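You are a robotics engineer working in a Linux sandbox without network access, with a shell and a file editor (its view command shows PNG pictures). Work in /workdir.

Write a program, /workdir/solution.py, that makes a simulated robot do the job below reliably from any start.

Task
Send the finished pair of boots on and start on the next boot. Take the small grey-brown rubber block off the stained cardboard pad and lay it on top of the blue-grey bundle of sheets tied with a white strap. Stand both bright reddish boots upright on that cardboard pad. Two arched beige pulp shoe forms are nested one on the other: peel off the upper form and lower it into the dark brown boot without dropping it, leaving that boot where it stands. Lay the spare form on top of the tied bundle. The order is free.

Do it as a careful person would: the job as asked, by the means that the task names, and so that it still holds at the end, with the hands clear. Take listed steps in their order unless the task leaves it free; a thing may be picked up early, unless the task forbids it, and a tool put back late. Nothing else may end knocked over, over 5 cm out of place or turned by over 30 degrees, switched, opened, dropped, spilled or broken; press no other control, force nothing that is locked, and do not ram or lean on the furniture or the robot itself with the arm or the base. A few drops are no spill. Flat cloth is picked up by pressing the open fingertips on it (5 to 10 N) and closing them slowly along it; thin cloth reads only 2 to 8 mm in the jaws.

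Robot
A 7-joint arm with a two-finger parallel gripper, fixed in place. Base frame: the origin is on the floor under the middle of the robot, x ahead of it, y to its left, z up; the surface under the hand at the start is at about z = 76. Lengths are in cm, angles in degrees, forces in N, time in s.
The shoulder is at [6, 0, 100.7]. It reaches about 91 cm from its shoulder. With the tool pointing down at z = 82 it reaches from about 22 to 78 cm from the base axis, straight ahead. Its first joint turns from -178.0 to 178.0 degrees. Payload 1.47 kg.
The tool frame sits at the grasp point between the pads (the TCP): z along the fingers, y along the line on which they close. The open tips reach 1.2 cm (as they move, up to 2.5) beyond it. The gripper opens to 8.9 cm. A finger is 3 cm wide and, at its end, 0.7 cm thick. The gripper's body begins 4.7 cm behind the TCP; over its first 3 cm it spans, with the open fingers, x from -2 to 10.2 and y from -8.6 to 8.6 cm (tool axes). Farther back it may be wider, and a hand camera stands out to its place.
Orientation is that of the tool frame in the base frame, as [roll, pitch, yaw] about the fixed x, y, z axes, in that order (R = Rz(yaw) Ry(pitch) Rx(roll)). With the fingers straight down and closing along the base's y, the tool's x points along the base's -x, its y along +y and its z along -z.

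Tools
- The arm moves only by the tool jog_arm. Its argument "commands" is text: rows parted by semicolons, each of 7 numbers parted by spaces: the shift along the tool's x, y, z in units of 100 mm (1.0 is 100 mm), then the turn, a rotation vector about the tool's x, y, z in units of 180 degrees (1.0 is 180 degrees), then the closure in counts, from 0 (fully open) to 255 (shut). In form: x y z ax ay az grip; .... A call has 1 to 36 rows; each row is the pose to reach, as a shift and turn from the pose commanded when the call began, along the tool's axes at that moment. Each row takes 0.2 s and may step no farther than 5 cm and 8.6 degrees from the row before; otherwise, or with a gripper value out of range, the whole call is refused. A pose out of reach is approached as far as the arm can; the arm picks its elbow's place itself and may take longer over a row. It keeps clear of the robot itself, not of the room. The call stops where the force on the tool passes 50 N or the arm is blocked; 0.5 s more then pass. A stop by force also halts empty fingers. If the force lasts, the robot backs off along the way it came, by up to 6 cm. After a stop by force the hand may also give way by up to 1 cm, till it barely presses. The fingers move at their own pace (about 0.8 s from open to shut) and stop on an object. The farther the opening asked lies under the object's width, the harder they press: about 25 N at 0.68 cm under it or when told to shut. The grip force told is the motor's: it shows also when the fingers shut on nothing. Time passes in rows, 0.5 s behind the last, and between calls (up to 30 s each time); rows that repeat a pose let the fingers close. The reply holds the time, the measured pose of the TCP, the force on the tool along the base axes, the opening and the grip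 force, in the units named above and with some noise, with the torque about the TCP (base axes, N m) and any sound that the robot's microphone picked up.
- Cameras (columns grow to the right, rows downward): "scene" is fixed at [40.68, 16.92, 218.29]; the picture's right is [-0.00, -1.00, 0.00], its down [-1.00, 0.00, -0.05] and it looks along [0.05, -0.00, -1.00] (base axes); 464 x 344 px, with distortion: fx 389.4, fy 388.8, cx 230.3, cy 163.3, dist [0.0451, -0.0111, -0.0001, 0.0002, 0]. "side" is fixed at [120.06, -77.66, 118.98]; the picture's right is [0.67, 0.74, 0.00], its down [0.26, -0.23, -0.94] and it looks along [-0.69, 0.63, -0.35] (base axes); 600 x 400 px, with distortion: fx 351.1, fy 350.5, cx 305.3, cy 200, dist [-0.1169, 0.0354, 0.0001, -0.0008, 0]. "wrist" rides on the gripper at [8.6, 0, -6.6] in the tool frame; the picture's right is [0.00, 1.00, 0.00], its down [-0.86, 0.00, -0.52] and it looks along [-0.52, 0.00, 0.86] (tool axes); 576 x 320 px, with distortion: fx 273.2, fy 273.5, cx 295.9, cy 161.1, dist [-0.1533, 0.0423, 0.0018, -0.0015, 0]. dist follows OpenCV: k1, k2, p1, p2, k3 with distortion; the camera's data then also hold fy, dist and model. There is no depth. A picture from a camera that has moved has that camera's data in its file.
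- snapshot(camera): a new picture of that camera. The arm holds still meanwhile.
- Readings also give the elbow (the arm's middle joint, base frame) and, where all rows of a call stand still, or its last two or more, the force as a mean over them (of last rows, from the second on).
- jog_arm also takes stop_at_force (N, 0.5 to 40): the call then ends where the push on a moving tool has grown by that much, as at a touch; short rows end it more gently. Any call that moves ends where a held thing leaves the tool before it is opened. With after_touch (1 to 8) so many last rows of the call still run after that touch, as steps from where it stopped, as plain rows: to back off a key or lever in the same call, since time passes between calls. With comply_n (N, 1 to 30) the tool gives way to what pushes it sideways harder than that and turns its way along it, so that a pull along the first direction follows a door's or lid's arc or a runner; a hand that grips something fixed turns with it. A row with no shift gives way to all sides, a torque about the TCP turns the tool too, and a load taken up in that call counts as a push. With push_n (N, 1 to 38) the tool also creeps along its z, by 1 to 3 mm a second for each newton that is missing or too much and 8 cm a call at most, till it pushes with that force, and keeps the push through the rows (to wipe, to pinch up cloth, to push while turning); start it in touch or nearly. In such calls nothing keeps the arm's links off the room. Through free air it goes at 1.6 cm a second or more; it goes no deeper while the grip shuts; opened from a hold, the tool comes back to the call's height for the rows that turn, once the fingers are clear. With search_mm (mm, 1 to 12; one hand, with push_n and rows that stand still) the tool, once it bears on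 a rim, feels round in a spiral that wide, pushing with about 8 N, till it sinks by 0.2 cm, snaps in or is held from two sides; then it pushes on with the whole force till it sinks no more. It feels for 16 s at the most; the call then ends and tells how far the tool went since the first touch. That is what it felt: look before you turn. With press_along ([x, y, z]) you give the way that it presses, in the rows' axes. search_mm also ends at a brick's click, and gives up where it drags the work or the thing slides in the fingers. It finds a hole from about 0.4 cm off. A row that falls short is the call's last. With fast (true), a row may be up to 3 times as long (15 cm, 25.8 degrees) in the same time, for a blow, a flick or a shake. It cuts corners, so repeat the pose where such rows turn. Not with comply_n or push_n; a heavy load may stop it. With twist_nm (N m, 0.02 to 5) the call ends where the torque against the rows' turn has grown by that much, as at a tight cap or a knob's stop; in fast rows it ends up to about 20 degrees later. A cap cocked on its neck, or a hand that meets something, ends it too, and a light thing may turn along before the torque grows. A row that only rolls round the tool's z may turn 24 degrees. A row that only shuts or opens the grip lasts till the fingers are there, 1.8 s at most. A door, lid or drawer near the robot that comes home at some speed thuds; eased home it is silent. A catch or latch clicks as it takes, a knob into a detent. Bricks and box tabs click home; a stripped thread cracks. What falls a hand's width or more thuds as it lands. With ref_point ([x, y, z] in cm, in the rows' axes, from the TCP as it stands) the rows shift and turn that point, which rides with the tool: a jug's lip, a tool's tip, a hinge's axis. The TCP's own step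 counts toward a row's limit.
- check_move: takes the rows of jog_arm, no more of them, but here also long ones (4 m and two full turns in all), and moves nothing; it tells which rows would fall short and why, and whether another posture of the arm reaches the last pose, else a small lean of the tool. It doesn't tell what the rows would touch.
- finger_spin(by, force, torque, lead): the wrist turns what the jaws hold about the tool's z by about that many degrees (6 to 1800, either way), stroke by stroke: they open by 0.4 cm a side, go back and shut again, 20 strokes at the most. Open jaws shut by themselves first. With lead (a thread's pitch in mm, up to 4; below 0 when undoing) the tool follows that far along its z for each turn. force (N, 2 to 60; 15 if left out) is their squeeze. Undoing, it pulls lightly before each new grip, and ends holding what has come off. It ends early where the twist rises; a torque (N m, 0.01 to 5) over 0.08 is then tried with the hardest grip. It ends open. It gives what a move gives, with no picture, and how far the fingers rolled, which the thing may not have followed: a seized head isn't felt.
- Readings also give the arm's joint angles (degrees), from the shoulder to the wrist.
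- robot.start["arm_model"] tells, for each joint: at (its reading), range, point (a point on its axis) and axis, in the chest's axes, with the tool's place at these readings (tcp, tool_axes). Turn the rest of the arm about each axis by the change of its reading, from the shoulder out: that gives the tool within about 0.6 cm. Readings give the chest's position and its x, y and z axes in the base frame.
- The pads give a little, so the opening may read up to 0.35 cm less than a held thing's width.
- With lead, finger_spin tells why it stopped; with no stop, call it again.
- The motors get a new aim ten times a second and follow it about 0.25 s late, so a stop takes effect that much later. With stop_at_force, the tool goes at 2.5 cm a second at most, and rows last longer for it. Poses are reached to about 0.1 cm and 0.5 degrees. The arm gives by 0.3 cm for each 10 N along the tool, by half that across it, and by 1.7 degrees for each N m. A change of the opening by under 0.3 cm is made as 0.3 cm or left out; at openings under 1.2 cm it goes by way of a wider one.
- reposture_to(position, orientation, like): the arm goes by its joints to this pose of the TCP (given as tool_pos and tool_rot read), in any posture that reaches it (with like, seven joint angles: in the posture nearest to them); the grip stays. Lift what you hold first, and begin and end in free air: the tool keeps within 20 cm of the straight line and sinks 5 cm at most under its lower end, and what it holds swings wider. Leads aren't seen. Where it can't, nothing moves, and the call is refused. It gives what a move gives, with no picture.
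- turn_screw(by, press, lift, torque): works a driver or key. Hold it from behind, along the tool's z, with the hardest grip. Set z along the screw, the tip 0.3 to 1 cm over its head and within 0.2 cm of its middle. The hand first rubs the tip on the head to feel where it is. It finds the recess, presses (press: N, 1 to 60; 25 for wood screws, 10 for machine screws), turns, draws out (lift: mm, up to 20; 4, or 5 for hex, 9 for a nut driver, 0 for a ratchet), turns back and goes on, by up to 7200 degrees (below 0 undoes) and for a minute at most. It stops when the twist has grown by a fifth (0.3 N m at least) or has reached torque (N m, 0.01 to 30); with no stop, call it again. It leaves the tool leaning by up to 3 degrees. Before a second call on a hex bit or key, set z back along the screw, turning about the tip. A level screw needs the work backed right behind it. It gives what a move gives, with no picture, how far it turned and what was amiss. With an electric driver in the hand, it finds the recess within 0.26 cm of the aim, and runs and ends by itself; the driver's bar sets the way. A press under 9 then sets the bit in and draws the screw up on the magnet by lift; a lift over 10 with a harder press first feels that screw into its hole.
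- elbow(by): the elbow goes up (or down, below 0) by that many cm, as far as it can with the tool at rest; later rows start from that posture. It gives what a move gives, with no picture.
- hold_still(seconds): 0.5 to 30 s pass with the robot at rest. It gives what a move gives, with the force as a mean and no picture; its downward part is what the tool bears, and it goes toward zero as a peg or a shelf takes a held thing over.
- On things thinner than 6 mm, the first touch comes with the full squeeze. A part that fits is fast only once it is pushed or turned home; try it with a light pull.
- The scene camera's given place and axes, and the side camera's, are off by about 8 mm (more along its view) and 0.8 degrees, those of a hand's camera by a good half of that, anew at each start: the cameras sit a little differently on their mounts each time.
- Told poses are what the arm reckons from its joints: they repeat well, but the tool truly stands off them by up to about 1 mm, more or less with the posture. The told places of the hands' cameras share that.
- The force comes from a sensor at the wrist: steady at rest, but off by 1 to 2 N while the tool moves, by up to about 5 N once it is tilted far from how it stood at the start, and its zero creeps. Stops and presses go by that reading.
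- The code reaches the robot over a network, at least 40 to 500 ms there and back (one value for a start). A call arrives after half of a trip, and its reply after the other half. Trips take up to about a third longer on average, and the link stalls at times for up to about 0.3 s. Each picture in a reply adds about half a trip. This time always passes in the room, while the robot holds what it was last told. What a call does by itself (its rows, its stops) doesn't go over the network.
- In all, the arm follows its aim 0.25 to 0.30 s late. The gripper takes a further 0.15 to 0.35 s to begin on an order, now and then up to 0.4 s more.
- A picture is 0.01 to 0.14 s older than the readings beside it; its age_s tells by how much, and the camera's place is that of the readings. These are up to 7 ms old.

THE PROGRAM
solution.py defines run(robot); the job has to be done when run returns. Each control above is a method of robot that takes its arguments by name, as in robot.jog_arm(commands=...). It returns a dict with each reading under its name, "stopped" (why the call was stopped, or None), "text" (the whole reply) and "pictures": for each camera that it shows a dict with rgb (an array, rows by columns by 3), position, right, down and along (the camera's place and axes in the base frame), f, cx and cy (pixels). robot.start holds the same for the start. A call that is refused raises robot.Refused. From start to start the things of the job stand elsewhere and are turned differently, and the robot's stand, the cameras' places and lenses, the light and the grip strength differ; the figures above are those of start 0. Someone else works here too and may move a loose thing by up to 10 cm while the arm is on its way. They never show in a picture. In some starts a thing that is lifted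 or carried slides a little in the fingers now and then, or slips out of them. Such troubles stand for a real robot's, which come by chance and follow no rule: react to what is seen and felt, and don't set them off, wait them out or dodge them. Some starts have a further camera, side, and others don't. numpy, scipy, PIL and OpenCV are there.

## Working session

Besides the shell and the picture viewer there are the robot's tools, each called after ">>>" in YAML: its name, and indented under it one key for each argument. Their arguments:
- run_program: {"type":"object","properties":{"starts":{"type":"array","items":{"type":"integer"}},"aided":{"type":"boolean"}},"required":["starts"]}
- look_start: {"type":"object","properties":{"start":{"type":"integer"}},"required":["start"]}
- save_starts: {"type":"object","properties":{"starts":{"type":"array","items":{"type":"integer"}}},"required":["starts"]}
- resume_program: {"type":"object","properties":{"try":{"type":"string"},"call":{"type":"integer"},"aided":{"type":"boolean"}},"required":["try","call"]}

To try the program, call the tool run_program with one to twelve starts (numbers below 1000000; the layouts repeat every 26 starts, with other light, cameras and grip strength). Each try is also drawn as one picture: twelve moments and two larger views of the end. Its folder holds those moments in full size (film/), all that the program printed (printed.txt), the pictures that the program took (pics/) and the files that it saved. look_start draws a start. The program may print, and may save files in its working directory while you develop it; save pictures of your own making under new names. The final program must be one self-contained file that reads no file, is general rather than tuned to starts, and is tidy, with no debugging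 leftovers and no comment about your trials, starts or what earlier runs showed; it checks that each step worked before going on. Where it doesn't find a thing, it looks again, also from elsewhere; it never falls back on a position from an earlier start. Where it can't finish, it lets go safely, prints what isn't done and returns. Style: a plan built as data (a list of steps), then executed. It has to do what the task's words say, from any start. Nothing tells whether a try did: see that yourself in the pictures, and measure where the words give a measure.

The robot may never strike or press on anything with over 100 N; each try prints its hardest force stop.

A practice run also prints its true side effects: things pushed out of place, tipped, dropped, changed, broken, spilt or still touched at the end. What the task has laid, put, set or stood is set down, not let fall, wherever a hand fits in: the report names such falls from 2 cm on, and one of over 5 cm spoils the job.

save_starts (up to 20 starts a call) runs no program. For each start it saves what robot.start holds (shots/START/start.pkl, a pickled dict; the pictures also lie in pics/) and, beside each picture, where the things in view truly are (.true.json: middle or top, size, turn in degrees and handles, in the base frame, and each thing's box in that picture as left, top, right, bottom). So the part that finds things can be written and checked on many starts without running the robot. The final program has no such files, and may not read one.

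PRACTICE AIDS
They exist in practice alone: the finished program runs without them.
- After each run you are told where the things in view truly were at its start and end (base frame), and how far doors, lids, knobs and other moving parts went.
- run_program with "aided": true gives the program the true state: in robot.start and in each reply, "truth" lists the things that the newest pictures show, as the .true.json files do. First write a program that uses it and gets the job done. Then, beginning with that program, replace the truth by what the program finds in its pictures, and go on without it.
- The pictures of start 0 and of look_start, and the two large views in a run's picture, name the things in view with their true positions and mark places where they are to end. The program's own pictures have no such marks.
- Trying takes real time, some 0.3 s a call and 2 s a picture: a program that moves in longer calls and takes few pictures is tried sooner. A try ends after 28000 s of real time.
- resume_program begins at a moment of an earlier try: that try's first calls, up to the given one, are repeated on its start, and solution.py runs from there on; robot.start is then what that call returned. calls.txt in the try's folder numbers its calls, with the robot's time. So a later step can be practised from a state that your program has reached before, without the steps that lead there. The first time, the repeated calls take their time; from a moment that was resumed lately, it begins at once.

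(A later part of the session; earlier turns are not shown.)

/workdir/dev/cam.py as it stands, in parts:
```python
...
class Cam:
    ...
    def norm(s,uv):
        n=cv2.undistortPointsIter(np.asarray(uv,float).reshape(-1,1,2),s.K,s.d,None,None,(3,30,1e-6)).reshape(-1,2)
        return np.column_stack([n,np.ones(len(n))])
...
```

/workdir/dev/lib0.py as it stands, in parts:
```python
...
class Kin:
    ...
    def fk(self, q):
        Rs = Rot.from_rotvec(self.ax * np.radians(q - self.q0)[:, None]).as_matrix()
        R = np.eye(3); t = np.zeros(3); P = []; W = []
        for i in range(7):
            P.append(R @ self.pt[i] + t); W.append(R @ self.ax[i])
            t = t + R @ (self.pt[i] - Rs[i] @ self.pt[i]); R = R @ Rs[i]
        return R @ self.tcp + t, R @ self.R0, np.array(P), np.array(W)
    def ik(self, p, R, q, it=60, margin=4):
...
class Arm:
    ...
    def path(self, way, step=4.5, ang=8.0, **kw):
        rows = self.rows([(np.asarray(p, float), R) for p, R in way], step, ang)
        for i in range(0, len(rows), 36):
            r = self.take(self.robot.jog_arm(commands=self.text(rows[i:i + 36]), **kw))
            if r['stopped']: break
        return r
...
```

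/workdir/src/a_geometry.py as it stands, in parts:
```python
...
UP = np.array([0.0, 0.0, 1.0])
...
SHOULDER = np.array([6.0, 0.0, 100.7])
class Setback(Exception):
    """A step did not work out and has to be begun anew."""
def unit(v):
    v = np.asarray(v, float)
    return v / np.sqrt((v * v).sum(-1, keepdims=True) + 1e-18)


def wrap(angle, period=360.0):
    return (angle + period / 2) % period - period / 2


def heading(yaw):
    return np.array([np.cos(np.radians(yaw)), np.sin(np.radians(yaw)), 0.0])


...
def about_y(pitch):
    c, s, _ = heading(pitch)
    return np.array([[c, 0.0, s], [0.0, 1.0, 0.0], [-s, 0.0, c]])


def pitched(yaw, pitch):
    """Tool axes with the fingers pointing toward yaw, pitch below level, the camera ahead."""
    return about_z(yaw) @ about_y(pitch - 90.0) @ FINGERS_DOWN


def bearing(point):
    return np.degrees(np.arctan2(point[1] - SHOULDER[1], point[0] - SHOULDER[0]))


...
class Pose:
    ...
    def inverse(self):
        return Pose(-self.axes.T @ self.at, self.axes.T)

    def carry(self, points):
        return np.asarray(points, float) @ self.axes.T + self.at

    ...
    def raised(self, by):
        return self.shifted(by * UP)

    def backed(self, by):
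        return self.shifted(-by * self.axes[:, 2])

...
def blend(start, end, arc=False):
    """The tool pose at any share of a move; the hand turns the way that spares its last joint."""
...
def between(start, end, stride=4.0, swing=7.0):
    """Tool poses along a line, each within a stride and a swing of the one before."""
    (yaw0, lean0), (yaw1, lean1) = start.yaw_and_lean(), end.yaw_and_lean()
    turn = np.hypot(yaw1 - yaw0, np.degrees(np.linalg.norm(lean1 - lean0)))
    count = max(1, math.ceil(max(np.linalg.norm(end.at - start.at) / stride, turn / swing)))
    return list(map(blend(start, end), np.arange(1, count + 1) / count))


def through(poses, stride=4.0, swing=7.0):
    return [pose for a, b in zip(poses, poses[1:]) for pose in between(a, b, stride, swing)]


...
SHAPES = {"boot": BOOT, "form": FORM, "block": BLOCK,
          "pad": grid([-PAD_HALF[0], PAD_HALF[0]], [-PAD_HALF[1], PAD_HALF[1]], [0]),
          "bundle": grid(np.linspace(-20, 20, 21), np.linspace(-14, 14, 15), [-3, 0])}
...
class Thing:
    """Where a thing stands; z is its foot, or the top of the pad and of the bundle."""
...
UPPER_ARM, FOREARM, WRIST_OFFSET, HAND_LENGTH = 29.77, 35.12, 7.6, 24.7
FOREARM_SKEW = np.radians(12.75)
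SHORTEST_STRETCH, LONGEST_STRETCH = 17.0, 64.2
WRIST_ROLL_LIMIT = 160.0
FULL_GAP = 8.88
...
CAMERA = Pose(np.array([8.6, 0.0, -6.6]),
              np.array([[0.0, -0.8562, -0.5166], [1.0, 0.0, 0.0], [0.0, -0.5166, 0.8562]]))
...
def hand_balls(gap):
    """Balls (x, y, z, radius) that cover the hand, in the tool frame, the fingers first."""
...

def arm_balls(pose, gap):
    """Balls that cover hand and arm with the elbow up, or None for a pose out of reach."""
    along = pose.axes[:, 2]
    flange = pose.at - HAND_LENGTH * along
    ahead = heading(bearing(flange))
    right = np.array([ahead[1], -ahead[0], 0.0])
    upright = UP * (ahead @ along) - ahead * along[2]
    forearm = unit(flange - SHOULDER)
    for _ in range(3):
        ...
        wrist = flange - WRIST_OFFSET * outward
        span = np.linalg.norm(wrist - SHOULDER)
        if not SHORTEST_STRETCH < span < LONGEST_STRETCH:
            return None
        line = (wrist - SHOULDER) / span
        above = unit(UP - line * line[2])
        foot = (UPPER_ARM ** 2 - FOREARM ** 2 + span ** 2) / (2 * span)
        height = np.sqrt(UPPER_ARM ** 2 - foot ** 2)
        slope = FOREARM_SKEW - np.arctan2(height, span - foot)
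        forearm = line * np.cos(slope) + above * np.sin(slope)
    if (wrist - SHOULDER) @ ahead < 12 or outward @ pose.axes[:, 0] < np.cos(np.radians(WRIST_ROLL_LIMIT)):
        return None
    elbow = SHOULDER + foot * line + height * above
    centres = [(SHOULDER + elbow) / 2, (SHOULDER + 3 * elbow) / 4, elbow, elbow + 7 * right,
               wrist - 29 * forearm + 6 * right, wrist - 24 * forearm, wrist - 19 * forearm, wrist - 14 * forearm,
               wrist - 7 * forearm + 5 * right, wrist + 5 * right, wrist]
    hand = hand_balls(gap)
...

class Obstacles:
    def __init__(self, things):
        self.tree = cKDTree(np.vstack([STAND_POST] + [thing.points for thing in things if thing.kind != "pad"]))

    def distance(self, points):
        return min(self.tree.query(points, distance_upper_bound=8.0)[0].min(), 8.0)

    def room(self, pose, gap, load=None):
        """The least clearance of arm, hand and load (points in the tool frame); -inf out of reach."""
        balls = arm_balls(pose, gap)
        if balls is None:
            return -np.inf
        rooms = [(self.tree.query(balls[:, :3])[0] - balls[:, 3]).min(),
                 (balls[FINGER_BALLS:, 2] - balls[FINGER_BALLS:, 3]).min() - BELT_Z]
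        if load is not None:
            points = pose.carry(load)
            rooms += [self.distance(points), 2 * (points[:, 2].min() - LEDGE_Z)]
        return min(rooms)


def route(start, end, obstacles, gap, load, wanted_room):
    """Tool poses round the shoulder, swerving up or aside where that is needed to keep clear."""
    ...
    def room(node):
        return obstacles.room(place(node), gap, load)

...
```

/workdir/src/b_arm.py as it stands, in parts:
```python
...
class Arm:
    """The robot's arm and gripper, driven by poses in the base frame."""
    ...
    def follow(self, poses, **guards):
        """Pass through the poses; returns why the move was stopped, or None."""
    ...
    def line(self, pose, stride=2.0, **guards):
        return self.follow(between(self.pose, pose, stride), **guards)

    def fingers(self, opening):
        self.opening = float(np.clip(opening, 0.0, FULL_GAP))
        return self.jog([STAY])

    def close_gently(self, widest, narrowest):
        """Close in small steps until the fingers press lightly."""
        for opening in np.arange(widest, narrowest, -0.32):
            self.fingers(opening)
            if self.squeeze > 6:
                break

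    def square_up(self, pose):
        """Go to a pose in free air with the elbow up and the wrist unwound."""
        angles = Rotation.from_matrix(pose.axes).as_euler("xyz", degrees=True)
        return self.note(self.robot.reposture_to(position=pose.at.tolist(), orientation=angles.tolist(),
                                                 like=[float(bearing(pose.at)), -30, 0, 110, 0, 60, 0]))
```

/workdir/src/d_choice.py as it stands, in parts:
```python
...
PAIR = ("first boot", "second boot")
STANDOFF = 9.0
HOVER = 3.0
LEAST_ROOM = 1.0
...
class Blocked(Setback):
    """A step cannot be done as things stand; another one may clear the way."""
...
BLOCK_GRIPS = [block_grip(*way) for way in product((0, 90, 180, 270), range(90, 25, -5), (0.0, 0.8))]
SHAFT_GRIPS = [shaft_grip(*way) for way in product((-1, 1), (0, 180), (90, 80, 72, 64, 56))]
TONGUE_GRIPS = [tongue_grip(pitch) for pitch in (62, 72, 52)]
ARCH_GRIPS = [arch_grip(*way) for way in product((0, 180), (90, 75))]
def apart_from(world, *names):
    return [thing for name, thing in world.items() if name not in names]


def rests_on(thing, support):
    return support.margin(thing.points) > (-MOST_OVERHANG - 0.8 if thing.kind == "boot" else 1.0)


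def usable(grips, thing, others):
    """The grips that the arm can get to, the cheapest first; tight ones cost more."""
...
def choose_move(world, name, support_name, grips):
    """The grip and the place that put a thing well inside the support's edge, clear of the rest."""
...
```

```bash
cd /workdir && cat > src/e_job.py <<'E'


# ---------------------------------------------------------------- handling

SURVEY_BEARINGS = (-88, -44, 0, 44, 88)
TONGUE = np.array([-6.8, 0.0, 6.9])
# The tongue's x and z in the boot's frame and the form's toe-down pitch, from above the shaft to the insole.
WAY_INTO_BOOT = [(-10.5, 36.0, 52), (-7.6, 31.0, 60), (-4.8, 26.5, 66), (-2.9, 23.0, 68), (-3.1, 21.4, 65),
                 (-3.6, 20.4, 60), (-4.3, 19.6, 54), (-5.0, 18.8, 47), (-5.6, 18.0, 41), (-6.1, 17.1, 35),
                 (-6.4, 16.2, 30), (-6.5, 15.3, 26)]


class Job:
    """The arm, what is known of the things, and the moves that all steps share."""

    def __init__(self, robot):
        self.arm = Arm(robot)
        self.eyes = Eyes(robot)
        self.world = {}
        self.held = None
        self.grip = None

    def obstacles(self):
        return Obstacles(apart_from(self.world, self.held))

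    def travel(self, pose):
        load, wanted_room = None, 6.0
        if self.held:
            load, wanted_room = self.grip.pose.inverse().carry(SHAPES[self.world[self.held].kind]), 4.5
        gap = self.arm.gap if self.held else self.arm.opening
        self.expect_free(self.arm.follow(route(self.arm.pose, pose, self.obstacles(), gap, load, wanted_room)))

    def expect_free(self, stopped):
        """Check that a move ran to its end, with what was held still in the fingers."""
        if self.held and not self.has_hold():
            name, self.held = self.held, None
            raise Setback(f"the {name} is no longer in the fingers")
        if stopped:
            raise Setback(f"the arm was stopped: {stopped}")

    def has_hold(self):
        narrowest, widest = self.grip.holding_gaps
        return narrowest < self.arm.gap < widest and self.arm.squeeze > 2.5

    def survey(self):
        views = []
        self.arm.opening = FULL_GAP
        for yaw in sorted(SURVEY_BEARINGS, reverse=bool(bearing(self.arm.pose.at) > 0)):
            pose = Pose(SHOULDER + 40 * heading(yaw) + 27 * UP, pitched(yaw, 47))
            if self.world or views:
                self.travel(pose)
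            else:
                self.arm.square_up(pose)
            views.append(self.eyes.view(self.arm, "survey"))
        self.world = find_things(views, self.world)

    def look_at(self, name, distance):
        """Look down on a thing, as steeply as the arm can, and note where it is."""
        target, obstacles = self.world[name].at, self.obstacles()
        poses = []
        for pitch in (62, 54, 46, 38, 72, 82):
            axes = pitched(bearing(target), pitch)
            poses.append(Pose(target - axes @ CAMERA.carry([0, -0.1 * distance, distance]), axes))
        self.travel(max(poses, key=lambda pose: min(obstacles.room(pose.backed(2), FULL_GAP), 4)))
        self.refresh(name)

    def refresh(self, name):
        view = self.eyes.view(self.arm, name)
        found = find_again(view, name, self.world, self.held)
        if found is None:
            raise Setback(f"the {name} is not where it was")
        self.world[name] = found

    def pick(self, name, choose):
        """Take hold of a thing; choose() gives the grip and the place, anew whenever it has moved."""
        arm = self.arm
        grip, place = choose()
        for _ in range(3):
            self.travel(self.world[name].pose @ grip.standoff)
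            self.refresh(name)
            grip, place = choose()
            if len(between(arm.pose, self.world[name].pose @ grip.standoff, 2.5, 12.0)) == 1:
                break
        else:
            self.travel(self.world[name].pose @ grip.standoff)
        standoff, pose = self.world[name].pose @ grip.standoff, self.world[name].pose @ grip.pose
        arm.fingers(grip.opening)
        arm.line(blend(standoff, pose)(0.35))
        self.expect_free(arm.line(pose, 0.5, stop_at_force=8))
        if grip.gentle:
            arm.close_gently(*grip.holding_gaps[::-1])
        else:
            arm.fingers(0)
        self.held, self.grip = name, grip
        self.expect_free(None)
        self.expect_free(arm.line(pose.raised(HOVER), 0.6))
        return place

    def set_down(self, place):
        arm, pose = self.arm, place.pose @ self.grip.pose
        self.travel(pose.raised(HOVER))
        arm.follow(between(arm.pose, pose.raised(0.8), 0.5) + between(pose.raised(0.8), pose.raised(-0.4), 0.12),
                   stop_at_force=7 if place.kind == "boot" else 3)
        self.expect_free(None)
        self.let_go(place, self.grip.opening)

    def let_go(self, place, opening):
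        arm, name = self.arm, self.held
        arm.fingers(opening)
        self.world[name], self.held = place, None
        self.expect_free(arm.line(arm.pose @ self.grip.pose.inverse() @ self.grip.standoff, 1.2))
        arm.fingers(FULL_GAP)

    def recover(self):
        """After a setback, put back what is held and get the hand clear."""
        if self.held:
            self.set_down(self.world[self.held])
        else:
            self.arm.fingers(max(self.arm.gap + 1.0, 3.0))
            self.arm.line(self.arm.pose.raised(STANDOFF), stop_at_force=10)
            self.arm.fingers(FULL_GAP)


def put_on(job, step):
    if step.target == "pad":
        job.look_at("pad", 44)
    place = job.pick(step.thing, lambda: choose_move(job.world, step.thing, step.target, step.grips))
    job.set_down(place)
    job.refresh(step.thing)


def way_into(boot, grip):
    """The tool poses that thread a form toe first down the shaft."""
    tongue = Pose(-TONGUE, np.eye(3))
    return [boot.pose @ Pose(np.array([x, 0.0, z]), about_y(pitch)) @ tongue @ grip.pose for x, z, pitch in WAY_INTO_BOOT]


def put_into(job, step):
    arm = job.arm

    def choose():
        obstacles = Obstacles(apart_from(job.world, step.thing, step.target, "spare form"))
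        for grip in usable(step.grips, job.world[step.thing], apart_from(job.world, step.thing, "spare form")):
            if all(obstacles.room(pose, 5.5) > LEAST_ROOM for pose in way_into(job.world[step.target], grip)):
                return grip, None
        raise Blocked(f"the arm cannot bring the {step.thing} into the {step.target}")

    job.look_at(step.target, 40)
    job.look_at(step.thing, 28)
    job.pick(step.thing, choose)
    job.expect_free(arm.line(arm.pose.raised(8), 1.0))
    job.refresh("spare form")
    job.travel(way_into(job.world[step.target], job.grip)[0])
    job.refresh(step.target)
    way = way_into(job.world[step.target], job.grip)
    arm.line(way[0])
    job.expect_free(arm.follow(through(way, 0.5, 2.5), stop_at_force=4))
    boot = job.world[step.target]
    job.let_go(Thing("form", *boot.pose.carry([-3.5, 0, 2.5]), boot.yaw), arm.gap + 0.4)
    job.refresh(step.target)


def lies_on(job, step):
    return rests_on(job.world[step.thing], job.world[step.target])


def sits_in(job, step):
    return np.linalg.norm(job.world[step.thing].at - job.world[step.target].at) < 7


# ---------------------------------------------------------------- the plan

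@dataclass(frozen=True)
class Step:
    words: str
    thing: str
    target: str
    grips: list
    act: callable
    check: callable


PLAN = [
    Step("lay the rubber block on the bundle", "block", "bundle", BLOCK_GRIPS, put_on, lies_on),
    Step("stand one reddish boot on the pad", "first boot", "pad", SHAFT_GRIPS, put_on, lies_on),
    Step("stand the other reddish boot on the pad", "second boot", "pad", SHAFT_GRIPS, put_on, lies_on),
    Step("lower the upper form into the dark boot", "upper form", "dark boot", TONGUE_GRIPS, put_into, sits_in),
    Step("lay the spare form on the bundle", "spare form", "bundle", ARCH_GRIPS, put_on, lies_on),
]


def run(robot):
    job = Job(robot)
    job.survey()
    for _ in range(8):
        for step in [step for step in PLAN if not step.check(job, step)]:
            try:
                step.act(job, step)
                break
            except Blocked as reason:
                print(f"Putting off '{step.words}': {reason}.")
            except Setback as reason:
                print(f"Setback in '{step.words}': {reason}.")
                job.recover()
                job.survey()
                break
    for name, distance in (("bundle", 40), ("dark boot", 38), ("pad", 48)):
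        job.look_at(name, distance)
E
cat > dev/c_aided.py <<'E'

import pickle
SHOTS=[]
def tthing(t):
    c=t.get('centre') or t.get('top'); n=t['name']
    if 'block' in n: return Thing('block',c[0],c[1],c[2]-1.1,t['yaw'])
    if 'pad' in n: return Thing('pad',c[0],c[1],75.9,t['yaw'])
    if 'bundle' in n: return Thing('bundle',c[0],c[1],81.5,t['yaw'])
    if 'boot' in n:
        o=np.array(c)+heading(t['yaw']+90)*(0.14 if 'left' in n else -0.14)
        return Thing('boot',o[0],o[1],t['foot_top_z'][0],t['yaw'])
    if 'pulp' in n: return Thing('form',c[0],c[1],c[2]-4.9,t['yaw'])
class Eyes:
    def __init__(s,robot): s.robot=robot
    def view(s,arm,tag):
        r=s.robot.snapshot(camera='wrist')
        SHOTS.append(dict(tag=tag,pic=r['pictures']['wrist'],p=arm.pose.at,R=arm.pose.axes,gap=arm.gap,truth=r['truth']))
        return r['truth']
def find_things(views,old):
    T={}; F=[]
    for v in views:
        for t in v: T[t['name']]=t
        f=[t for t in v if 'pulp' in t['name']]
        for t in f:
            if all(np.linalg.norm(np.array(t['centre'])-g['centre'])>0.2 for g in F): F.append(t)
    W={}
    for n,t in T.items():
        k='block' if 'block' in n else 'pad' if 'pad' in n else 'bundle' if 'bundle' in n else 'dark boot' if 'dark' in n else 'first boot' if 'right boot' in n else 'second boot' if 'left boot' in n else None
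        if k: W[k]=tthing(t)
    a,b=sorted([W[k] for k in PAIR],key=lambda t:abs(bearing(t.at)-bearing(W['block'].at))); W['first boot'],W['second boot']=a,b
    F.sort(key=lambda t:-t['centre'][2])
    if not old or len(F)<2:
        W['upper form']=tthing(F[0]); W['spare form']=replace(W['upper form'],z=76.0)
    else:
        F.sort(key=lambda t:-np.linalg.norm(tthing(t).at-old['spare form'].at)); W['upper form'],W['spare form']=tthing(F[0]),tthing(F[-1])
    return W
def find_again(view,name,world,held):
    o=world[name]
    c=[tthing(t) for t in view if tthing(t) and tthing(t).kind==o.kind and t.get('tilt',0)<20]
    c=[t for t in c if np.linalg.norm(t.at-o.at)<12]
    if not c: return None
    t=min(c,key=lambda t:np.linalg.norm(t.at-o.at))
    if np.linalg.norm(t.at-o.at)>0.7: print('!MOVED',name,(t.at-o.at).round(1),round(wrap(t.yaw-o.yaw)))
    return t
E
cat > dev/z_rec.py <<'E'

class Rec:
    def __init__(s,r): s.r=r; s.start=r.start; s.Refused=r.Refused; s.n=0; s.log=open('log.txt','w')
    def __getattr__(s,k):
        def f(**kw):
            import sys
            r=getattr(s.r,k)(**kw); s.n+=1
            fr=sys._getframe(1); st=[]
            while fr and len(st)<6 and fr.f_code.co_name!='run': st.append(fr.f_code.co_name); fr=fr.f_back
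            st='<'.join(x for x in st if x not in('jog','follow'))
            if 'tool_pos' in r: print(s.n,st,'t',r['time_s'],r['tool_pos'],'F',r['contact_force'],'T',r['wrist_torque'],'gap',r['finger_gap'],r['gripper_force'],'q',np.round(r['joint angles']).astype(int).tolist(),r.get('stopped') or '',r.get('sound') or r.get('sounds') or '',file=s.log)
            else: print(s.n,st,file=s.log)
            if r.get('stopped') and 'set_down' not in st: print('!STOP',s.n,st,r['stopped'])
            if 'truth' in r: print('      ',' | '.join('%s %s y%d t%d'%(t['name'][:11],t['centre'],t['yaw'],t['tilt']) for t in r['truth'] if 'centre' in t),file=s.log)
            s.log.flush()
            return r
        return f
_run=run
def run(robot):
    try: _run(Rec(robot))
    finally: pickle.dump(SHOTS,open('myshots.pkl','wb'))
E
cat src/a_geometry.py src/b_arm.py dev/c_aided.py src/d_choice.py src/e_job.py dev/z_rec.py > solution.py
```

```text
(no output)
```

>>> run_program:
  starts: [0,6]
  aided: true

```text
start 0: the program crashed; ended at 169 s after 74 calls; force stops 0; side effects: none; picture: runs/020_start0/film.png
truly, at the start (base frame, cm): crepe rubber block middle [77.9, -29.9, 77.0], turned 78.0 degrees; tied sheet bundle top [38.3, 59.0, 81.5], turned 107.0 degrees; reddish right boot middle [38.4, -26.3, 85.8], turned -23.0 degrees; stained cardboard pad middle [75.5, -17.1, 75.7], turned 78.0 degrees; reddish left boot middle [40.5, -16.9, 85.9], turned -16.0 degrees; pulp shoe form middle [35.7, -41.1, 81.3], turned 10.0 degrees; dark right boot middle [38.4, 16.5, 85.8], turned 43.0 degrees; pulp shoe form middle [35.7, -41.1, 80.9], turned 10.0 degrees
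truly, at the end (base frame, cm): crepe rubber block middle [38.7, 50.8, 82.6], turned 152.0 degrees; tied sheet bundle top [38.3, 59.0, 81.5], turned 107.0 degrees; reddish right boot middle [73.5, -27.2, 85.7], turned 37.0 degrees; stained cardboard pad middle [75.5, -17.1, 75.7], turned 78.0 degrees; reddish left boot middle [77.7, -7.7, 85.7], turned 37.0 degrees; pulp shoe form middle [35.7, -41.1, 81.3], turned 10.0 degrees; dark right boot middle [38.4, 16.5, 85.8], turned 43.0 degrees; pulp shoe form middle [35.7, -41.1, 80.9], turned 10.0 degrees; clear form bag middle [36.4, -65.3, 78.7]
!STOP 15 line<pick<put_on stopped in row 7: the arm was blocked (forearm on something outside); the commanded pose is now the measured one
Setback in 'lay the rubber block on the bundle': the arm was stopped: stopped in row 7: the arm was blocked (forearm on something outside); the commanded pose is now the measured one.
Traceback (most recent call last):
  File "solution.py", line 822, in run
    try: _run(Rec(robot))
         ~~~~^^^^^^^^^^^^
  File "solution.py", line 792, in run
    step.act(job, step)
    ~~~~~~~~^^^^^^^^^^^
  File "solution.py", line 743, in put_into
    job.look_at(step.thing, 28)
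    ~~~~~~~~~~~^^^^^^^^^^^^^^^^
  File "solution.py", line 658, in look_at
    self.travel(max(poses, key=lambda pose: min(obstacles.room(pose.backed(2), FULL_GAP), 4)))
    ~~~~~~~~~~~^^^^^^^^^^^^^^^^^^^^^^^^^^^^^^^^^^^^^^^^^^^^^^^^^^^^^^^^^^^^^^^^^^^^^^^^^^^^^^^
  File "solution.py", line 625, in travel
    self.expect_free(self.arm.follow(route(self.arm.pose, pose, self.obstacles(), gap, load, wanted_room)))
                     ~~~~~~~~~~~~~~~^^^^^^^^^^^^^^^^^^^^^^^^^^^^^^^^^^^^^^^^^^^^^^^^^^^^^^^^^^^^^^^^^^^^^^
  File "solution.py", line 349, in follow
    stopped = self.jog([here @ pose for pose in lead_in + poses[first + 1:first + ROWS_PER_CALL - 1]], **guards)
  File "solution.py", line 342, in jog
    return self.note(self.robot.jog_arm(commands=commands, **guards))
                     ~~~~~~~~~~~~~~~~~~^^^^^^^^^^^^^^^^^^^^^^^^^^^^^
  File "solution.py", line 816, in f
    if 'truth' in r: print('      ',' | '.join('%s %s y%d t%d'%(t['name'][:11],t['centre'],t['yaw'],t['tilt']) for t in r['truth'] if 'centre' in t),file=s.log)
                                    ~~~~~~~~~~^^^^^^^^^^^^^^^^^^^^^^^^^^^^^^^^^^^^^^^^^^^^^^^^^^^^^^^^^^^^^^^^^^^^^^^^^^^^^^^^^^^^^^^^^^^^^^^^^^^^^^
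  File "solution.py", line 816, in <genexpr>
    if 'truth' in r: print('      ',' | '.join('%s %s y%d t%d'%(t['name'][:11],t['centre'],t['yaw'],t['tilt']) for t in r['truth'] if 'centre' in t),file=s.log)
                                                                                           ~^^^^^^^
KeyError: 'yaw'

start 6: the program crashed; ended at 71 s after 29 calls; force stops 0; side effects: none; picture: runs/020_start6/film.png
truly, at the start (base frame, cm): crepe rubber block middle [77.3, 49.9, 77.0], turned 143.0 degrees; tied sheet bundle top [2.0, 57.3, 81.5], turned -38.0 degrees; reddish right boot middle [49.3, 12.0, 85.8], turned 22.0 degrees; stained cardboard pad middle [64.8, 53.2, 75.7], turned 143.0 degrees; reddish left boot middle [44.1, 20.2, 85.9], turned 29.0 degrees; pulp shoe form middle [57.8, -0.2, 81.3], turned 55.0 degrees; dark right boot middle [26.4, 35.5, 85.8], turned -132.0 degrees; pulp shoe form middle [57.8, -0.3, 80.9], turned 55.0 degrees
truly, at the end (base frame, cm): crepe rubber block middle [77.3, 49.9, 77.0], turned 143.0 degrees; tied sheet bundle top [2.0, 57.3, 81.5], turned -38.0 degrees; reddish right boot middle [49.3, 12.0, 85.8], turned 22.0 degrees; stained cardboard pad middle [64.8, 53.2, 75.7], turned 143.0 degrees; reddish left boot middle [50.7, 64.0, 85.7], turned 38.0 degrees; pulp shoe form middle [57.8, -0.2, 81.3], turned 55.0 degrees; dark right boot middle [26.4, 35.5, 85.8], turned -132.0 degrees; pulp shoe form middle [57.8, -0.3, 80.9], turned 55.0 degrees; clear form bag middle [75.4, -16.9, 78.7]
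Putting off 'lay the rubber block on the bundle': the hand cannot get at the block.
Putting off 'lay the rubber block on the bundle': the hand cannot get at the block.
Traceback (most recent call last):
  File "solution.py", line 822, in run
    try: _run(Rec(robot))
         ~~~~^^^^^^^^^^^^
  File "solution.py", line 792, in run
    step.act(job, step)
    ~~~~~~~~^^^^^^^^^^^
  File "solution.py", line 721, in put_on
    place = job.pick(step.thing, lambda: choose_move(job.world, step.thing, step.target, step.grips))
  File "solution.py", line 673, in pick
    self.travel(self.world[name].pose @ grip.standoff)
    ~~~~~~~~~~~^^^^^^^^^^^^^^^^^^^^^^^^^^^^^^^^^^^^^^^
  File "solution.py", line 625, in travel
    self.expect_free(self.arm.follow(route(self.arm.pose, pose, self.obstacles(), gap, load, wanted_room)))
                     ~~~~~~~~~~~~~~~^^^^^^^^^^^^^^^^^^^^^^^^^^^^^^^^^^^^^^^^^^^^^^^^^^^^^^^^^^^^^^^^^^^^^^
  File "solution.py", line 349, in follow
    stopped = self.jog([here @ pose for pose in lead_in + poses[first + 1:first + ROWS_PER_CALL - 1]], **guards)
  File "solution.py", line 342, in jog
    return self.note(self.robot.jog_arm(commands=commands, **guards))
                     ~~~~~~~~~~~~~~~~~~^^^^^^^^^^^^^^^^^^^^^^^^^^^^^
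  File "solution.py", line 816, in f
    if 'truth' in r: print('      ',' | '.join('%s %s y%d t%d'%(t['name'][:11],t['centre'],t['yaw'],t['tilt']) for t in r['truth'] if 'centre' in t),file=s.log)
                                    ~~~~~~~~~~^^^^^^^^^^^^^^^^^^^^^^^^^^^^^^^^^^^^^^^^^^^^^^^^^^^^^^^^^^^^^^^^^^^^^^^^^^^^^^^^^^^^^^^^^^^^^^^^^^^^^^
  File "solution.py", line 816, in <genexpr>
    if 'truth' in r: print('      ',' | '.join('%s %s y%d t%d'%(t['name'][:11],t['centre'],t['yaw'],t['tilt']) for t in r['truth'] if 'centre' in t),file=s.log)
                                                                                           ~^^^^^^^
KeyError: 'yaw'
```

```bash
cd /workdir && grep -v "^   " runs/020_start0/log.txt | cut -c1-230 | sed -n 1,62p
```

```text
1 square_up<survey t 3.6 [7.37, 40.01, 127.69] F [-0.2, -0.2, -0.3] T [0.02, -0.03, -0.02] gap 8.87 0.2 q [85, -40, 2, 119, 2, 58, -1]  
2 view<survey
3 travel<survey t 6.8 [34.87, 27.72, 127.64] F [0.0, 0.0, 0.0] T [-0.02, 0.02, -0.02] gap 8.87 0.0 q [61, -40, -10, 119, -12, 59, 9]  
4 view<survey
5 travel<survey t 9.8 [45.82, -0.0, 127.82] F [0.1, -0.1, -0.2] T [0.02, 0.03, 0.0] gap 8.87 0.1 q [36, -44, -19, 118, -28, 64, 21]  
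6 view<survey
7 travel<survey t 13.5 [34.84, -27.84, 127.55] F [0.2, -0.1, -0.1] T [0.04, 0.05, 0.0] gap 8.87 0.1 q [12, -50, -26, 116, -43, 71, 31]  
8 view<survey
9 travel<survey t 18.8 [7.43, -39.93, 127.81] F [0.1, -0.2, 0.2] T [0.06, 0.0, 0.0] gap 8.87 0.1 q [-17, -55, -29, 115, -54, 81, 38]  
10 view<survey
11 travel<pick<put_on t 26.3 [74.33, -28.83, 86.96] F [0.1, -0.4, 0.1] T [0.04, 0.04, 0.0] gap 8.87 0.1 q [121, -68, -112, 68, -66, 61, 15]  
12 view<refresh<pick<put_on
13 fingers<pick<put_on t 27.6 [74.37, -28.76, 86.98] F [-0.1, 0.0, 0.1] T [0.0, 0.01, -0.02] gap 8.87 0.1 q [120, -68, -112, 68, -66, 60, 15]  
14 line<pick<put_on t 28.7 [75.42, -29.43, 83.87] F [0.0, -0.4, 0.2] T [0.06, 0.03, 0.02] gap 8.87 0.0 q [123, -72, -114, 63, -68, 59, 14]  
15 line<pick<put_on t 30.7 [76.23, -30.29, 82.44] F [0.1, -0.2, 0.1] T [0.03, 0.05, -0.01] gap 8.87 0.0 q [125, -74, -115, 60, -69, 58, 13] stopped in row 7: the arm was blocked (forearm on something outside); the commanded pose i
16 fingers<recover t 31.6 [76.23, -30.3, 82.45] F [0.1, -0.1, 0.1] T [0.02, 0.05, -0.01] gap 8.87 0.1 q [125, -74, -115, 60, -69, 58, 13]  
17 line<recover t 35.9 [76.23, -30.2, 91.26] F [0.2, -0.3, 0.1] T [0.05, 0.05, -0.01] gap 8.87 0.1 q [127, -68, -111, 55, -65, 66, 10]  
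18 fingers<recover t 36.8 [76.22, -30.22, 91.22] F [0.0, 0.0, 0.0] T [0.01, 0.01, -0.02] gap 8.87 0.0 q [127, -68, -111, 55, -65, 66, 10]  
19 travel<survey t 44.4 [7.51, -40.01, 127.84] F [0.3, -0.2, 0.2] T [0.06, 0.02, -0.01] gap 8.87 0.0 q [-13, -57, -30, 114, -56, 83, 39]  
20 view<survey
21 travel<survey t 49.4 [34.82, -27.98, 127.67] F [0.5, -0.1, 0.2] T [0.04, 0.09, -0.03] gap 8.87 0.0 q [14, -50, -27, 116, -44, 72, 32]  
22 view<survey
23 travel<survey t 52.8 [45.89, 0.09, 127.76] F [0.3, -0.3, 0.0] T [0.05, 0.08, 0.02] gap 8.87 0.0 q [39, -44, -20, 117, -29, 64, 22]  
24 view<survey
25 travel<survey t 55.9 [34.7, 27.79, 127.84] F [0.6, -0.2, -0.5] T [0.03, 0.05, 0.03] gap 8.87 0.0 q [63, -41, -11, 118, -15, 59, 11]  
26 view<survey
27 travel<survey t 58.9 [7.45, 40.02, 127.77] F [0.1, -0.1, -0.4] T [0.04, 0.0, 0.01] gap 8.87 0.0 q [87, -39, 0, 119, 1, 58, -1]  
28 view<survey
29 travel<pick<put_on t 67.9 [74.28, -29.19, 86.72] F [0.2, -0.2, 0.1] T [0.02, 0.05, 0.0] gap 8.87 0.0 q [-2, 53, -37, 69, 43, 50, -33]  
30 view<refresh<pick<put_on
31 fingers<pick<put_on t 69.9 [74.27, -29.19, 86.71] F [0.3, 0.3, 0.0] T [-0.04, 0.05, -0.02] gap 8.87 0.0 q [-2, 53, -37, 69, 43, 50, -33]  
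32 line<pick<put_on t 71.2 [75.4, -29.42, 83.78] F [0.1, 0.2, 0.0] T [-0.02, 0.05, -0.02] gap 8.87 0.1 q [-3, 58, -35, 65, 44, 49, -32]  
33 line<pick<put_on t 74.3 [77.39, -29.78, 78.28] F [0.2, 0.2, 0.1] T [-0.03, 0.04, -0.01] gap 8.87 0.1 q [-7, 68, -32, 55, 44, 47, -31]  
34 fingers<pick<put_on t 76.3 [77.39, -29.78, 78.45] F [0.1, 0.0, 2.3] T [0.01, 0.07, -0.02] gap 7.28 24.2 q [-7, 67, -32, 56, 44, 47, -31]  
35 line<pick<put_on t 78.0 [77.33, -29.76, 81.21] F [0.3, -0.1, -0.9] T [0.02, 0.06, -0.02] gap 7.28 24.5 q [-7, 65, -33, 55, 43, 50, -30]  
36 travel<set_down<put_on t 84.8 [38.86, 50.43, 86.8] F [0.5, -0.4, -0.9] T [0.04, 0.07, 0.01] gap 7.28 24.0 q [78, 22, -22, 114, 21, 26, -20]  
37 set_down<put_on t 88.1 [38.39, 50.33, 84.06] F [0.2, -0.3, 0.3] T [0.01, 0.01, 0.02] gap 7.28 24.1 q [79, 25, -22, 116, 25, 23, -23] stopped in row 13: the force on the tool changed by as much as was asked; the commanded pose n
38 fingers<let_go<set_down<put_on t 89.4 [38.39, 50.33, 84.06] F [0.3, -0.1, 0.0] T [-0.02, 0.05, 0.02] gap 8.87 0.1 q [79, 25, -22, 116, 25, 23, -23]  
39 line<let_go<set_down<put_on t 91.7 [36.89, 47.49, 92.5] F [0.1, 0.0, -0.4] T [-0.01, 0.03, 0.0] gap 8.87 0.1 q [84, 10, -28, 120, 12, 32, -14]  
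40 fingers<let_go<set_down<put_on t 92.7 [36.91, 47.53, 92.5] F [0.1, -0.1, -0.1] T [0.0, 0.03, 0.0] gap 8.87 0.0 q [84, 10, -28, 120, 12, 32, -14]  
41 view<refresh<put_on
42 travel<look_at<put_on t 98.8 [69.13, -15.65, 109.98] F [0.2, -0.1, 0.4] T [0.02, 0.08, -0.02] gap 8.87 0.0 q [33, 21, -57, 89, 25, 53, -15]  
43 view<refresh<look_at<put_on
44 travel<pick<put_on t 103.2 [34.98, -11.36, 100.53] F [0.1, -0.3, 0.3] T [0.0, 0.04, 0.0] gap 8.87 0.0 q [30, -45, -39, 139, -27, 80, 21]  
45 view<refresh<pick<put_on
46 fingers<pick<put_on t 106.3 [35.02, -11.3, 100.51] F [0.2, -0.1, 0.1] T [0.01, 0.03, 0.0] gap 3.0 0.0 q [30, -45, -39, 139, -27, 80, 21]  
47 line<pick<put_on t 107.4 [34.96, -11.28, 97.38] F [0.1, 0.0, 0.2] T [-0.02, 0.01, -0.01] gap 3.0 0.1 q [29, -44, -41, 143, -28, 75, 22]  
48 line<pick<put_on t 110.6 [34.98, -11.26, 91.59] F [0.1, 0.0, 0.2] T [0.0, 0.03, 0.0] gap 3.0 0.1 q [29, -41, -47, 150, -32, 64, 21]  
49 fingers<pick<put_on t 112.1 [35.07, -11.19, 91.6] F [1.8, 0.3, 0.3] T [0.05, 0.06, 0.36] gap 0.47 23.8 q [30, -41, -47, 150, -32, 64, 21]  
50 line<pick<put_on t 113.8 [34.91, -11.28, 94.55] F [0.1, 0.5, -4.9] T [0.26, 0.18, 0.01] gap 0.47 24.2 q [29, -42, -43, 147, -29, 70, 22]  
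51 travel<set_down<put_on t 117.8 [69.94, -9.07, 94.62] F [-0.4, -0.2, -5.3] T [0.03, 0.32, 0.01] gap 0.47 23.9 q [19, 44, -45, 68, 30, 79, -63]  
52 set_down<put_on t 122.0 [69.99, -8.91, 91.51] F [0.6, -0.4, -1.1] T [0.24, -0.01, -0.04] gap 0.47 24.4 q [20, 46, -46, 72, 33, 75, -65] stopped in row 16: the force on the tool changed by as much as was asked; the commanded pos
53 fingers<let_go<set_down<put_on t 124.3 [70.03, -8.88, 91.4] F [0.3, 0.0, 0.0] T [0.0, 0.05, 0.0] gap 3.0 0.1 q [20, 46, -46, 71, 32, 75, -65]  
54 line<let_go<set_down<put_on t 126.7 [69.98, -8.89, 100.35] F [0.4, 0.0, -0.1] T [0.0, 0.06, -0.02] gap 3.0 0.1 q [15, 44, -45, 56, 29, 89, -61]  
55 fingers<let_go<set_down<put_on t 128.4 [69.98, -8.92, 100.39] F [0.3, 0.0, 0.2] T [0.0, 0.05, -0.01] gap 8.87 0.0 q [15, 44, -45, 56, 30, 89, -61]  
56 view<refresh<put_on
57 travel<look_at<put_on t 131.6 [69.26, -15.54, 110.17] F [0.2, -0.2, 0.1] T [0.04, 0.07, -0.01] gap 8.87 0.1 q [38, 25, -65, 88, 31, 55, -18]  
58 view<refresh<look_at<put_on
59 travel<pick<put_on t 135.3 [33.55, -20.55, 100.57] F [0.1, 0.0, -0.1] T [0.0, 0.02, 0.0] gap 8.87 0.2 q [91, 37, -138, 134, 25, 76, -37]  
60 view<refresh<pick<put_on
61 fingers<pick<put_on t 137.5 [33.63, -20.54, 100.56] F [0.2, -0.1, -0.1] T [0.01, 0.04, 0.0] gap 3.04 0.1 q [91, 37, -138, 134, 24, 76, -37]  
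62 line<pick<put_on t 138.6 [33.6, -20.44, 97.41] F [0.1, 0.4, -0.2] T [-0.05, 0.03, 0.0] gap 3.04 0.1 q [90, 37, -135, 139, 27, 71, -36]  
```

View /workdir/runs/020_start0/film.png

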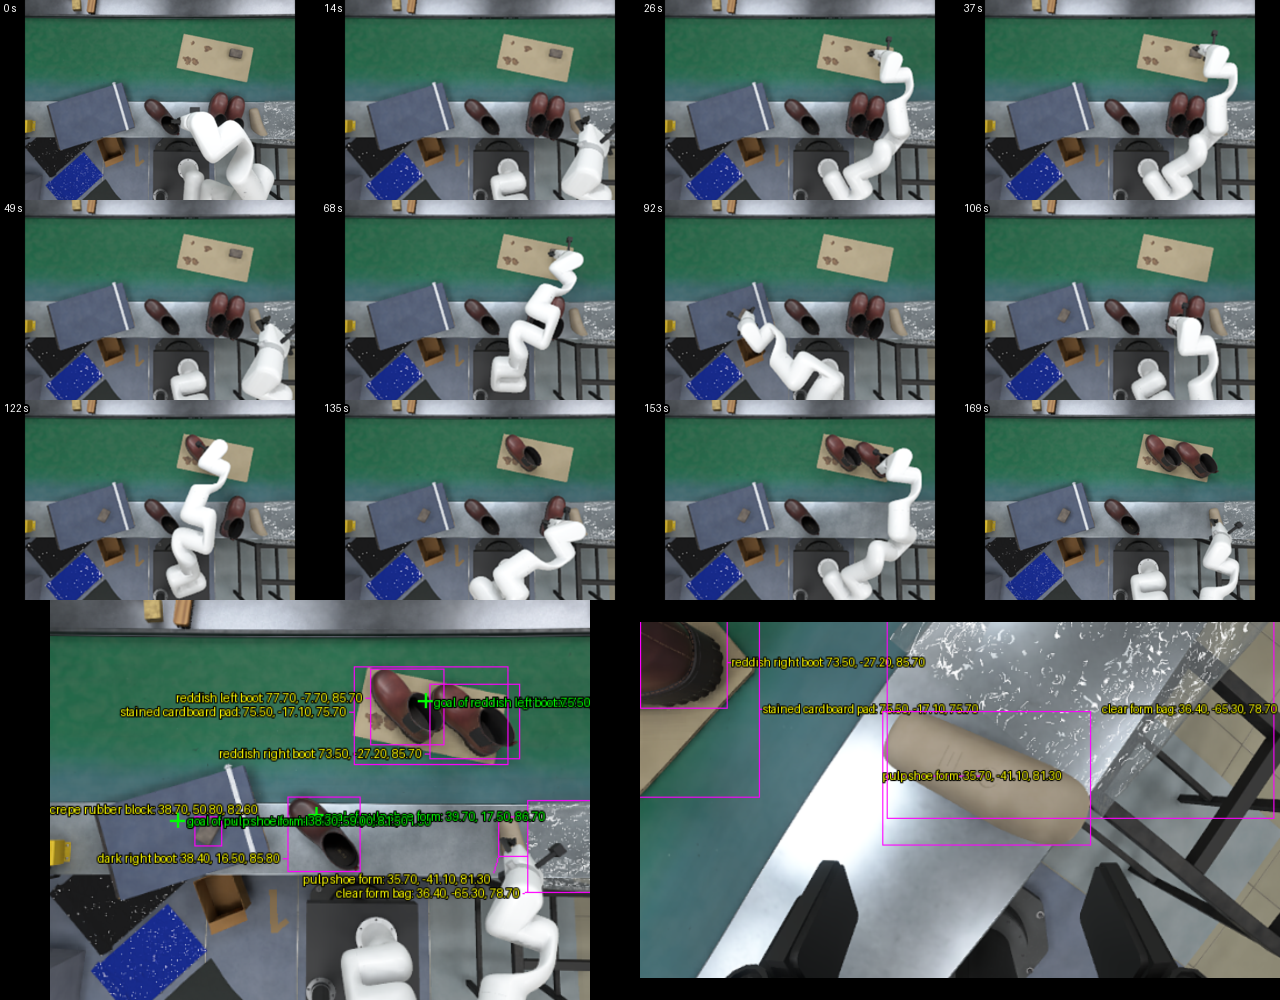

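```bash
cd /workdir && python3 - <<'E'
s=open('src/a_geometry.py').read()
a=s.index('def arm_balls'); b=s.index('class Obstacles')
s=s[:a]+'''def arm_frame(pose):
    """Elbow, wrist, forearm direction and wrist hinge with the elbow straight up; None out of reach."""
    along = pose.axes[:, 2]
    flange = pose.at - HAND_LENGTH * along
    ahead = heading(bearing(flange))
    upright = UP * (ahead @ along) - ahead * along[2]
    forearm = unit(flange - SHOULDER)
    for _ in range(3):
        across = forearm - along * (forearm @ along)
        outward = unit(across + upright * (0.1 - 2 * min(across @ upright, 0.0)))
        wrist = flange - WRIST_OFFSET * outward
        span = np.linalg.norm(wrist - SHOULDER)
        if not SHORTEST_STRETCH < span < LONGEST_STRETCH:
            return None
        line = (wrist - SHOULDER) / span
        above = unit(UP - line * line[2])
        foot = (UPPER_ARM ** 2 - FOREARM ** 2 + span ** 2) / (2 * span)
        height = np.sqrt(UPPER_ARM ** 2 - foot ** 2)
        slope = FOREARM_SKEW - np.arctan2(height, span - foot)
        forearm = line * np.cos(slope) + above * np.sin(slope)
    if (wrist - SHOULDER) @ ahead < 12 or outward @ pose.axes[:, 0] < np.cos(np.radians(WRIST_ROLL_LIMIT)):
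        return None
    return SHOULDER + foot * line + height * above, wrist, forearm, outward


def angle_about(axis, start, end):
    return np.degrees(np.arctan2(np.cross(start, end) @ axis, start @ end))


def elbow_up_joints(pose):
    elbow, wrist, forearm, outward = arm_frame(pose)
    right, hinge = heading(bearing(wrist) - 90), np.cross(pose.axes[:, 2], outward)
    shoulder = angle_about(-right, UP, elbow - SHOULDER) - UPPER_ARM_SKEW
    return [bearing(wrist), shoulder, 0.0, angle_about(-right, UP, forearm) % 360 - shoulder,
            angle_about(forearm, right, hinge), angle_about(-hinge, forearm, pose.axes[:, 2]),
            angle_about(pose.axes[:, 2], outward, pose.axes[:, 0])]


def arm_balls(pose, gap):
    """Balls that cover hand and arm, or None for a pose out of reach."""
    frame = arm_frame(pose)
    if frame is None:
        return None
    elbow, wrist, forearm, _ = frame
    right = heading(bearing(wrist) - 90)
    centres = [(SHOULDER + elbow) / 2, (SHOULDER + 3 * elbow) / 4, elbow, elbow + 7 * right,
               wrist - 29 * forearm + 6 * right, wrist - 24 * forearm, wrist - 19 * forearm, wrist - 14 * forearm,
               wrist - 7 * forearm + 5 * right, wrist + 5 * right, wrist]
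    hand = hand_balls(gap)
    return np.vstack([np.column_stack([pose.carry(hand[:, :3]), hand[:, 3]]),
                      np.column_stack([centres, np.full(len(centres), 5.0)])])


'''+s[b:]
s=s.replace('FOREARM_SKEW = np.radians(12.75)','UPPER_ARM_SKEW, FOREARM_SKEW = 10.16, 12.75').replace('slope = FOREARM_SKEW -','slope = np.radians(FOREARM_SKEW) -')
open('src/a_geometry.py','w').write(s)
E
cat > dev/t2.py <<'E'
import sys; sys.path[:0]=['dev','src']
from lib0 import Kin; from a_geometry import *; import pickle
k=Kin(pickle.load(open('shots/0/start.pkl','rb')))
for q in ([10,-30,0,120,20,60,30],[-40,50,0,60,-30,40,-70],[60,-20,0,160,0,10,120],[0,10,0,70,15,120,-140]):
    p,R,_,_=k.fk(np.array(q,float)); print(q,np.round(elbow_up_joints(Pose(p,R))))
for q in ([36,-44,-19,118,-28,64,21],[61, -40, -10, 119, -12, 59, 9],[33, 21, -57, 89, 25, 53, -15],[-2, 53, -37, 69, 43, 50, -33],[78, 22, -22, 114, 21, 26, -20]):
    q=np.array(q,float); p,R,_,_=k.fk(q); q1,_=k.ik(p,R,elbow_up_joints(Pose(p,R))); print(q1.round(), (k.fk((q+q1)/2)[0]-p).round(1))
E
python3 dev/t2.py
python3 - <<'E'
s=open('/workdir/src/b_arm.py').read()
s=s.replace("like=[float(bearing(pose.at)), -30, 0, 110, 0, 60, 0]","like=[float(angle) for angle in elbow_up_joints(pose)]")
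open('/workdir/src/b_arm.py','w').write(s)
E
cat > dev/e13.py <<'E'
def run(robot):
    import time
    a=Arm(robot); last=[None]; on=a.note
    def note(r): last[0]=r; return on(r)
    a.note=note
    def st(t): print(t,last[0]['time_s'],round(time.time()%1000,1),a.pose.at,np.round(a.joints).astype(int),last[0]['stopped'] or '')
    P=lambda y,r,z,p: Pose(SHOULDER+r*heading(y)+z*UP,pitched(y,p))
    O=Obstacles([])
    a.square_up(P(44,40,27,47)); st('sq')
    a.square_up(P(0,40,27,47)); st('sq')
    for tgt in (P(-44,40,27,47),P(10,55,15,62),P(-40,70,5,62),P(10,35,10,90)):
        a.follow(route(a.pose,tgt,O,8.88,None,4)); st('go')
        a.note(robot.elbow(by=30)); st('elbow')
        a.square_up(tgt); st('sq')
E
cat src/a_geometry.py src/b_arm.py dev/e13.py > solution.py
```

```text
[10, -30, 0, 120, 20, 60, 30] [  8. -30.   0.  95.  18.  84.  37.]
[-40, 50, 0, 60, -30, 40, -70] [-39.  50.   0.  36. -22.  63. -83.]
[60, -20, 0, 160, 0, 10, 120] [ 60. -20.   0. 135.  -0.  36. 120.]
[0, 10, 0, 70, 15, 120, -140] [  -1.   10.    0.   45.   20.  144. -133.]
[ -0. -40.  -0. 119.  -0.  58.   0.] [-0.8  0.2  0.5]
[ 43. -39.   0. 119.   1.  58.  -1.] [-0.1 -0.1  0.1]
[-14.  13.   0.  90.   1.  50.  -1.] [-0.  -0.6 -2.6]
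[-25.  47.   1.  71.   5.  42. -16.] [-1.  -0.4 -2.1]
[ 56.  20.   1. 115.   4.  24.  -8.] [-0.  -0.2 -0.5]
```

>>> run_program:
  starts: [0]
  aided: true

```text
start 0: the program ran to its end; ended at 32 s after 14 calls; force stops 0; side effects: none; picture: runs/021_start0/film.png
truly, at the start (base frame, cm): crepe rubber block middle [77.9, -29.9, 77.0], turned 78.0 degrees; tied sheet bundle top [38.3, 59.0, 81.5], turned 107.0 degrees; reddish right boot middle [38.4, -26.3, 85.8], turned -23.0 degrees; stained cardboard pad middle [75.5, -17.1, 75.7], turned 78.0 degrees; reddish left boot middle [40.5, -16.9, 85.9], turned -16.0 degrees; pulp shoe form middle [35.7, -41.1, 81.3], turned 10.0 degrees; dark right boot middle [38.4, 16.5, 85.8], turned 43.0 degrees; pulp shoe form middle [35.7, -41.1, 80.9], turned 10.0 degrees
truly, at the end (base frame, cm): crepe rubber block middle [77.9, -29.9, 77.0], turned 78.0 degrees; tied sheet bundle top [38.3, 59.0, 81.5], turned 107.0 degrees; reddish right boot middle [38.4, -26.3, 85.8], turned -23.0 degrees; stained cardboard pad middle [75.5, -17.1, 75.7], turned 78.0 degrees; reddish left boot middle [40.5, -16.9, 85.9], turned -16.0 degrees; pulp shoe form middle [35.7, -41.1, 81.3], turned 10.0 degrees; dark right boot middle [38.4, 16.5, 85.8], turned 43.0 degrees; pulp shoe form middle [35.7, -41.1, 80.9], turned 10.0 degrees
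sq 3.6 447.9 [ 34.79  27.81 127.71] [ 43 -40   0 119   0  57   0] 
sq 5.3 449.0 [ 4.6010e+01 -5.0000e-02  1.2774e+02] [  0 -40   0 119   0  58   0] 
go 8.4 451.0 [ 34.72 -27.73 127.67] [-24 -41 -11 119 -15  59  11] 
elbow 9.4 451.6 [ 34.75 -27.73 127.73] [-24 -41 -11 118 -15  59  11] 
sq 10.7 452.3 [ 34.81 -27.78 127.72] [-43 -40  -1 119  -1  58   1] 
go 14.9 454.9 [ 60.12   9.52 115.61] [-13  -7  21 104   4  55  -3] 
elbow 15.9 455.4 [ 60.07   9.56 115.63] [-13  -7  21 104   4  55  -3] 
sq 17.5 456.6 [ 60.17   9.53 115.71] [ 10  -7   0 104   0  55   0] 
go 22.1 459.2 [ 59.53 -44.95 105.74] [-24  25 -21  81  12  48  -7] 
elbow 23.1 460.2 [ 59.51 -44.95 105.66] [-24  25 -21  81  12  48  -7] 
sq 24.6 461.1 [ 59.65 -45.01 105.69] [-46  24   7  81  -4  47   3] 
go 29.2 464.3 [ 40.15   6.   110.59] [-22 -28  23 118  11  88 -11] 
elbow 30.4 465.5 [ 40.2    6.02 110.6 ] [ -3 -25  10 118   4  87  -5] 
sq 31.6 466.6 [ 40.46   6.08 110.75] [  9 -24   1 118   0  87   0]
```

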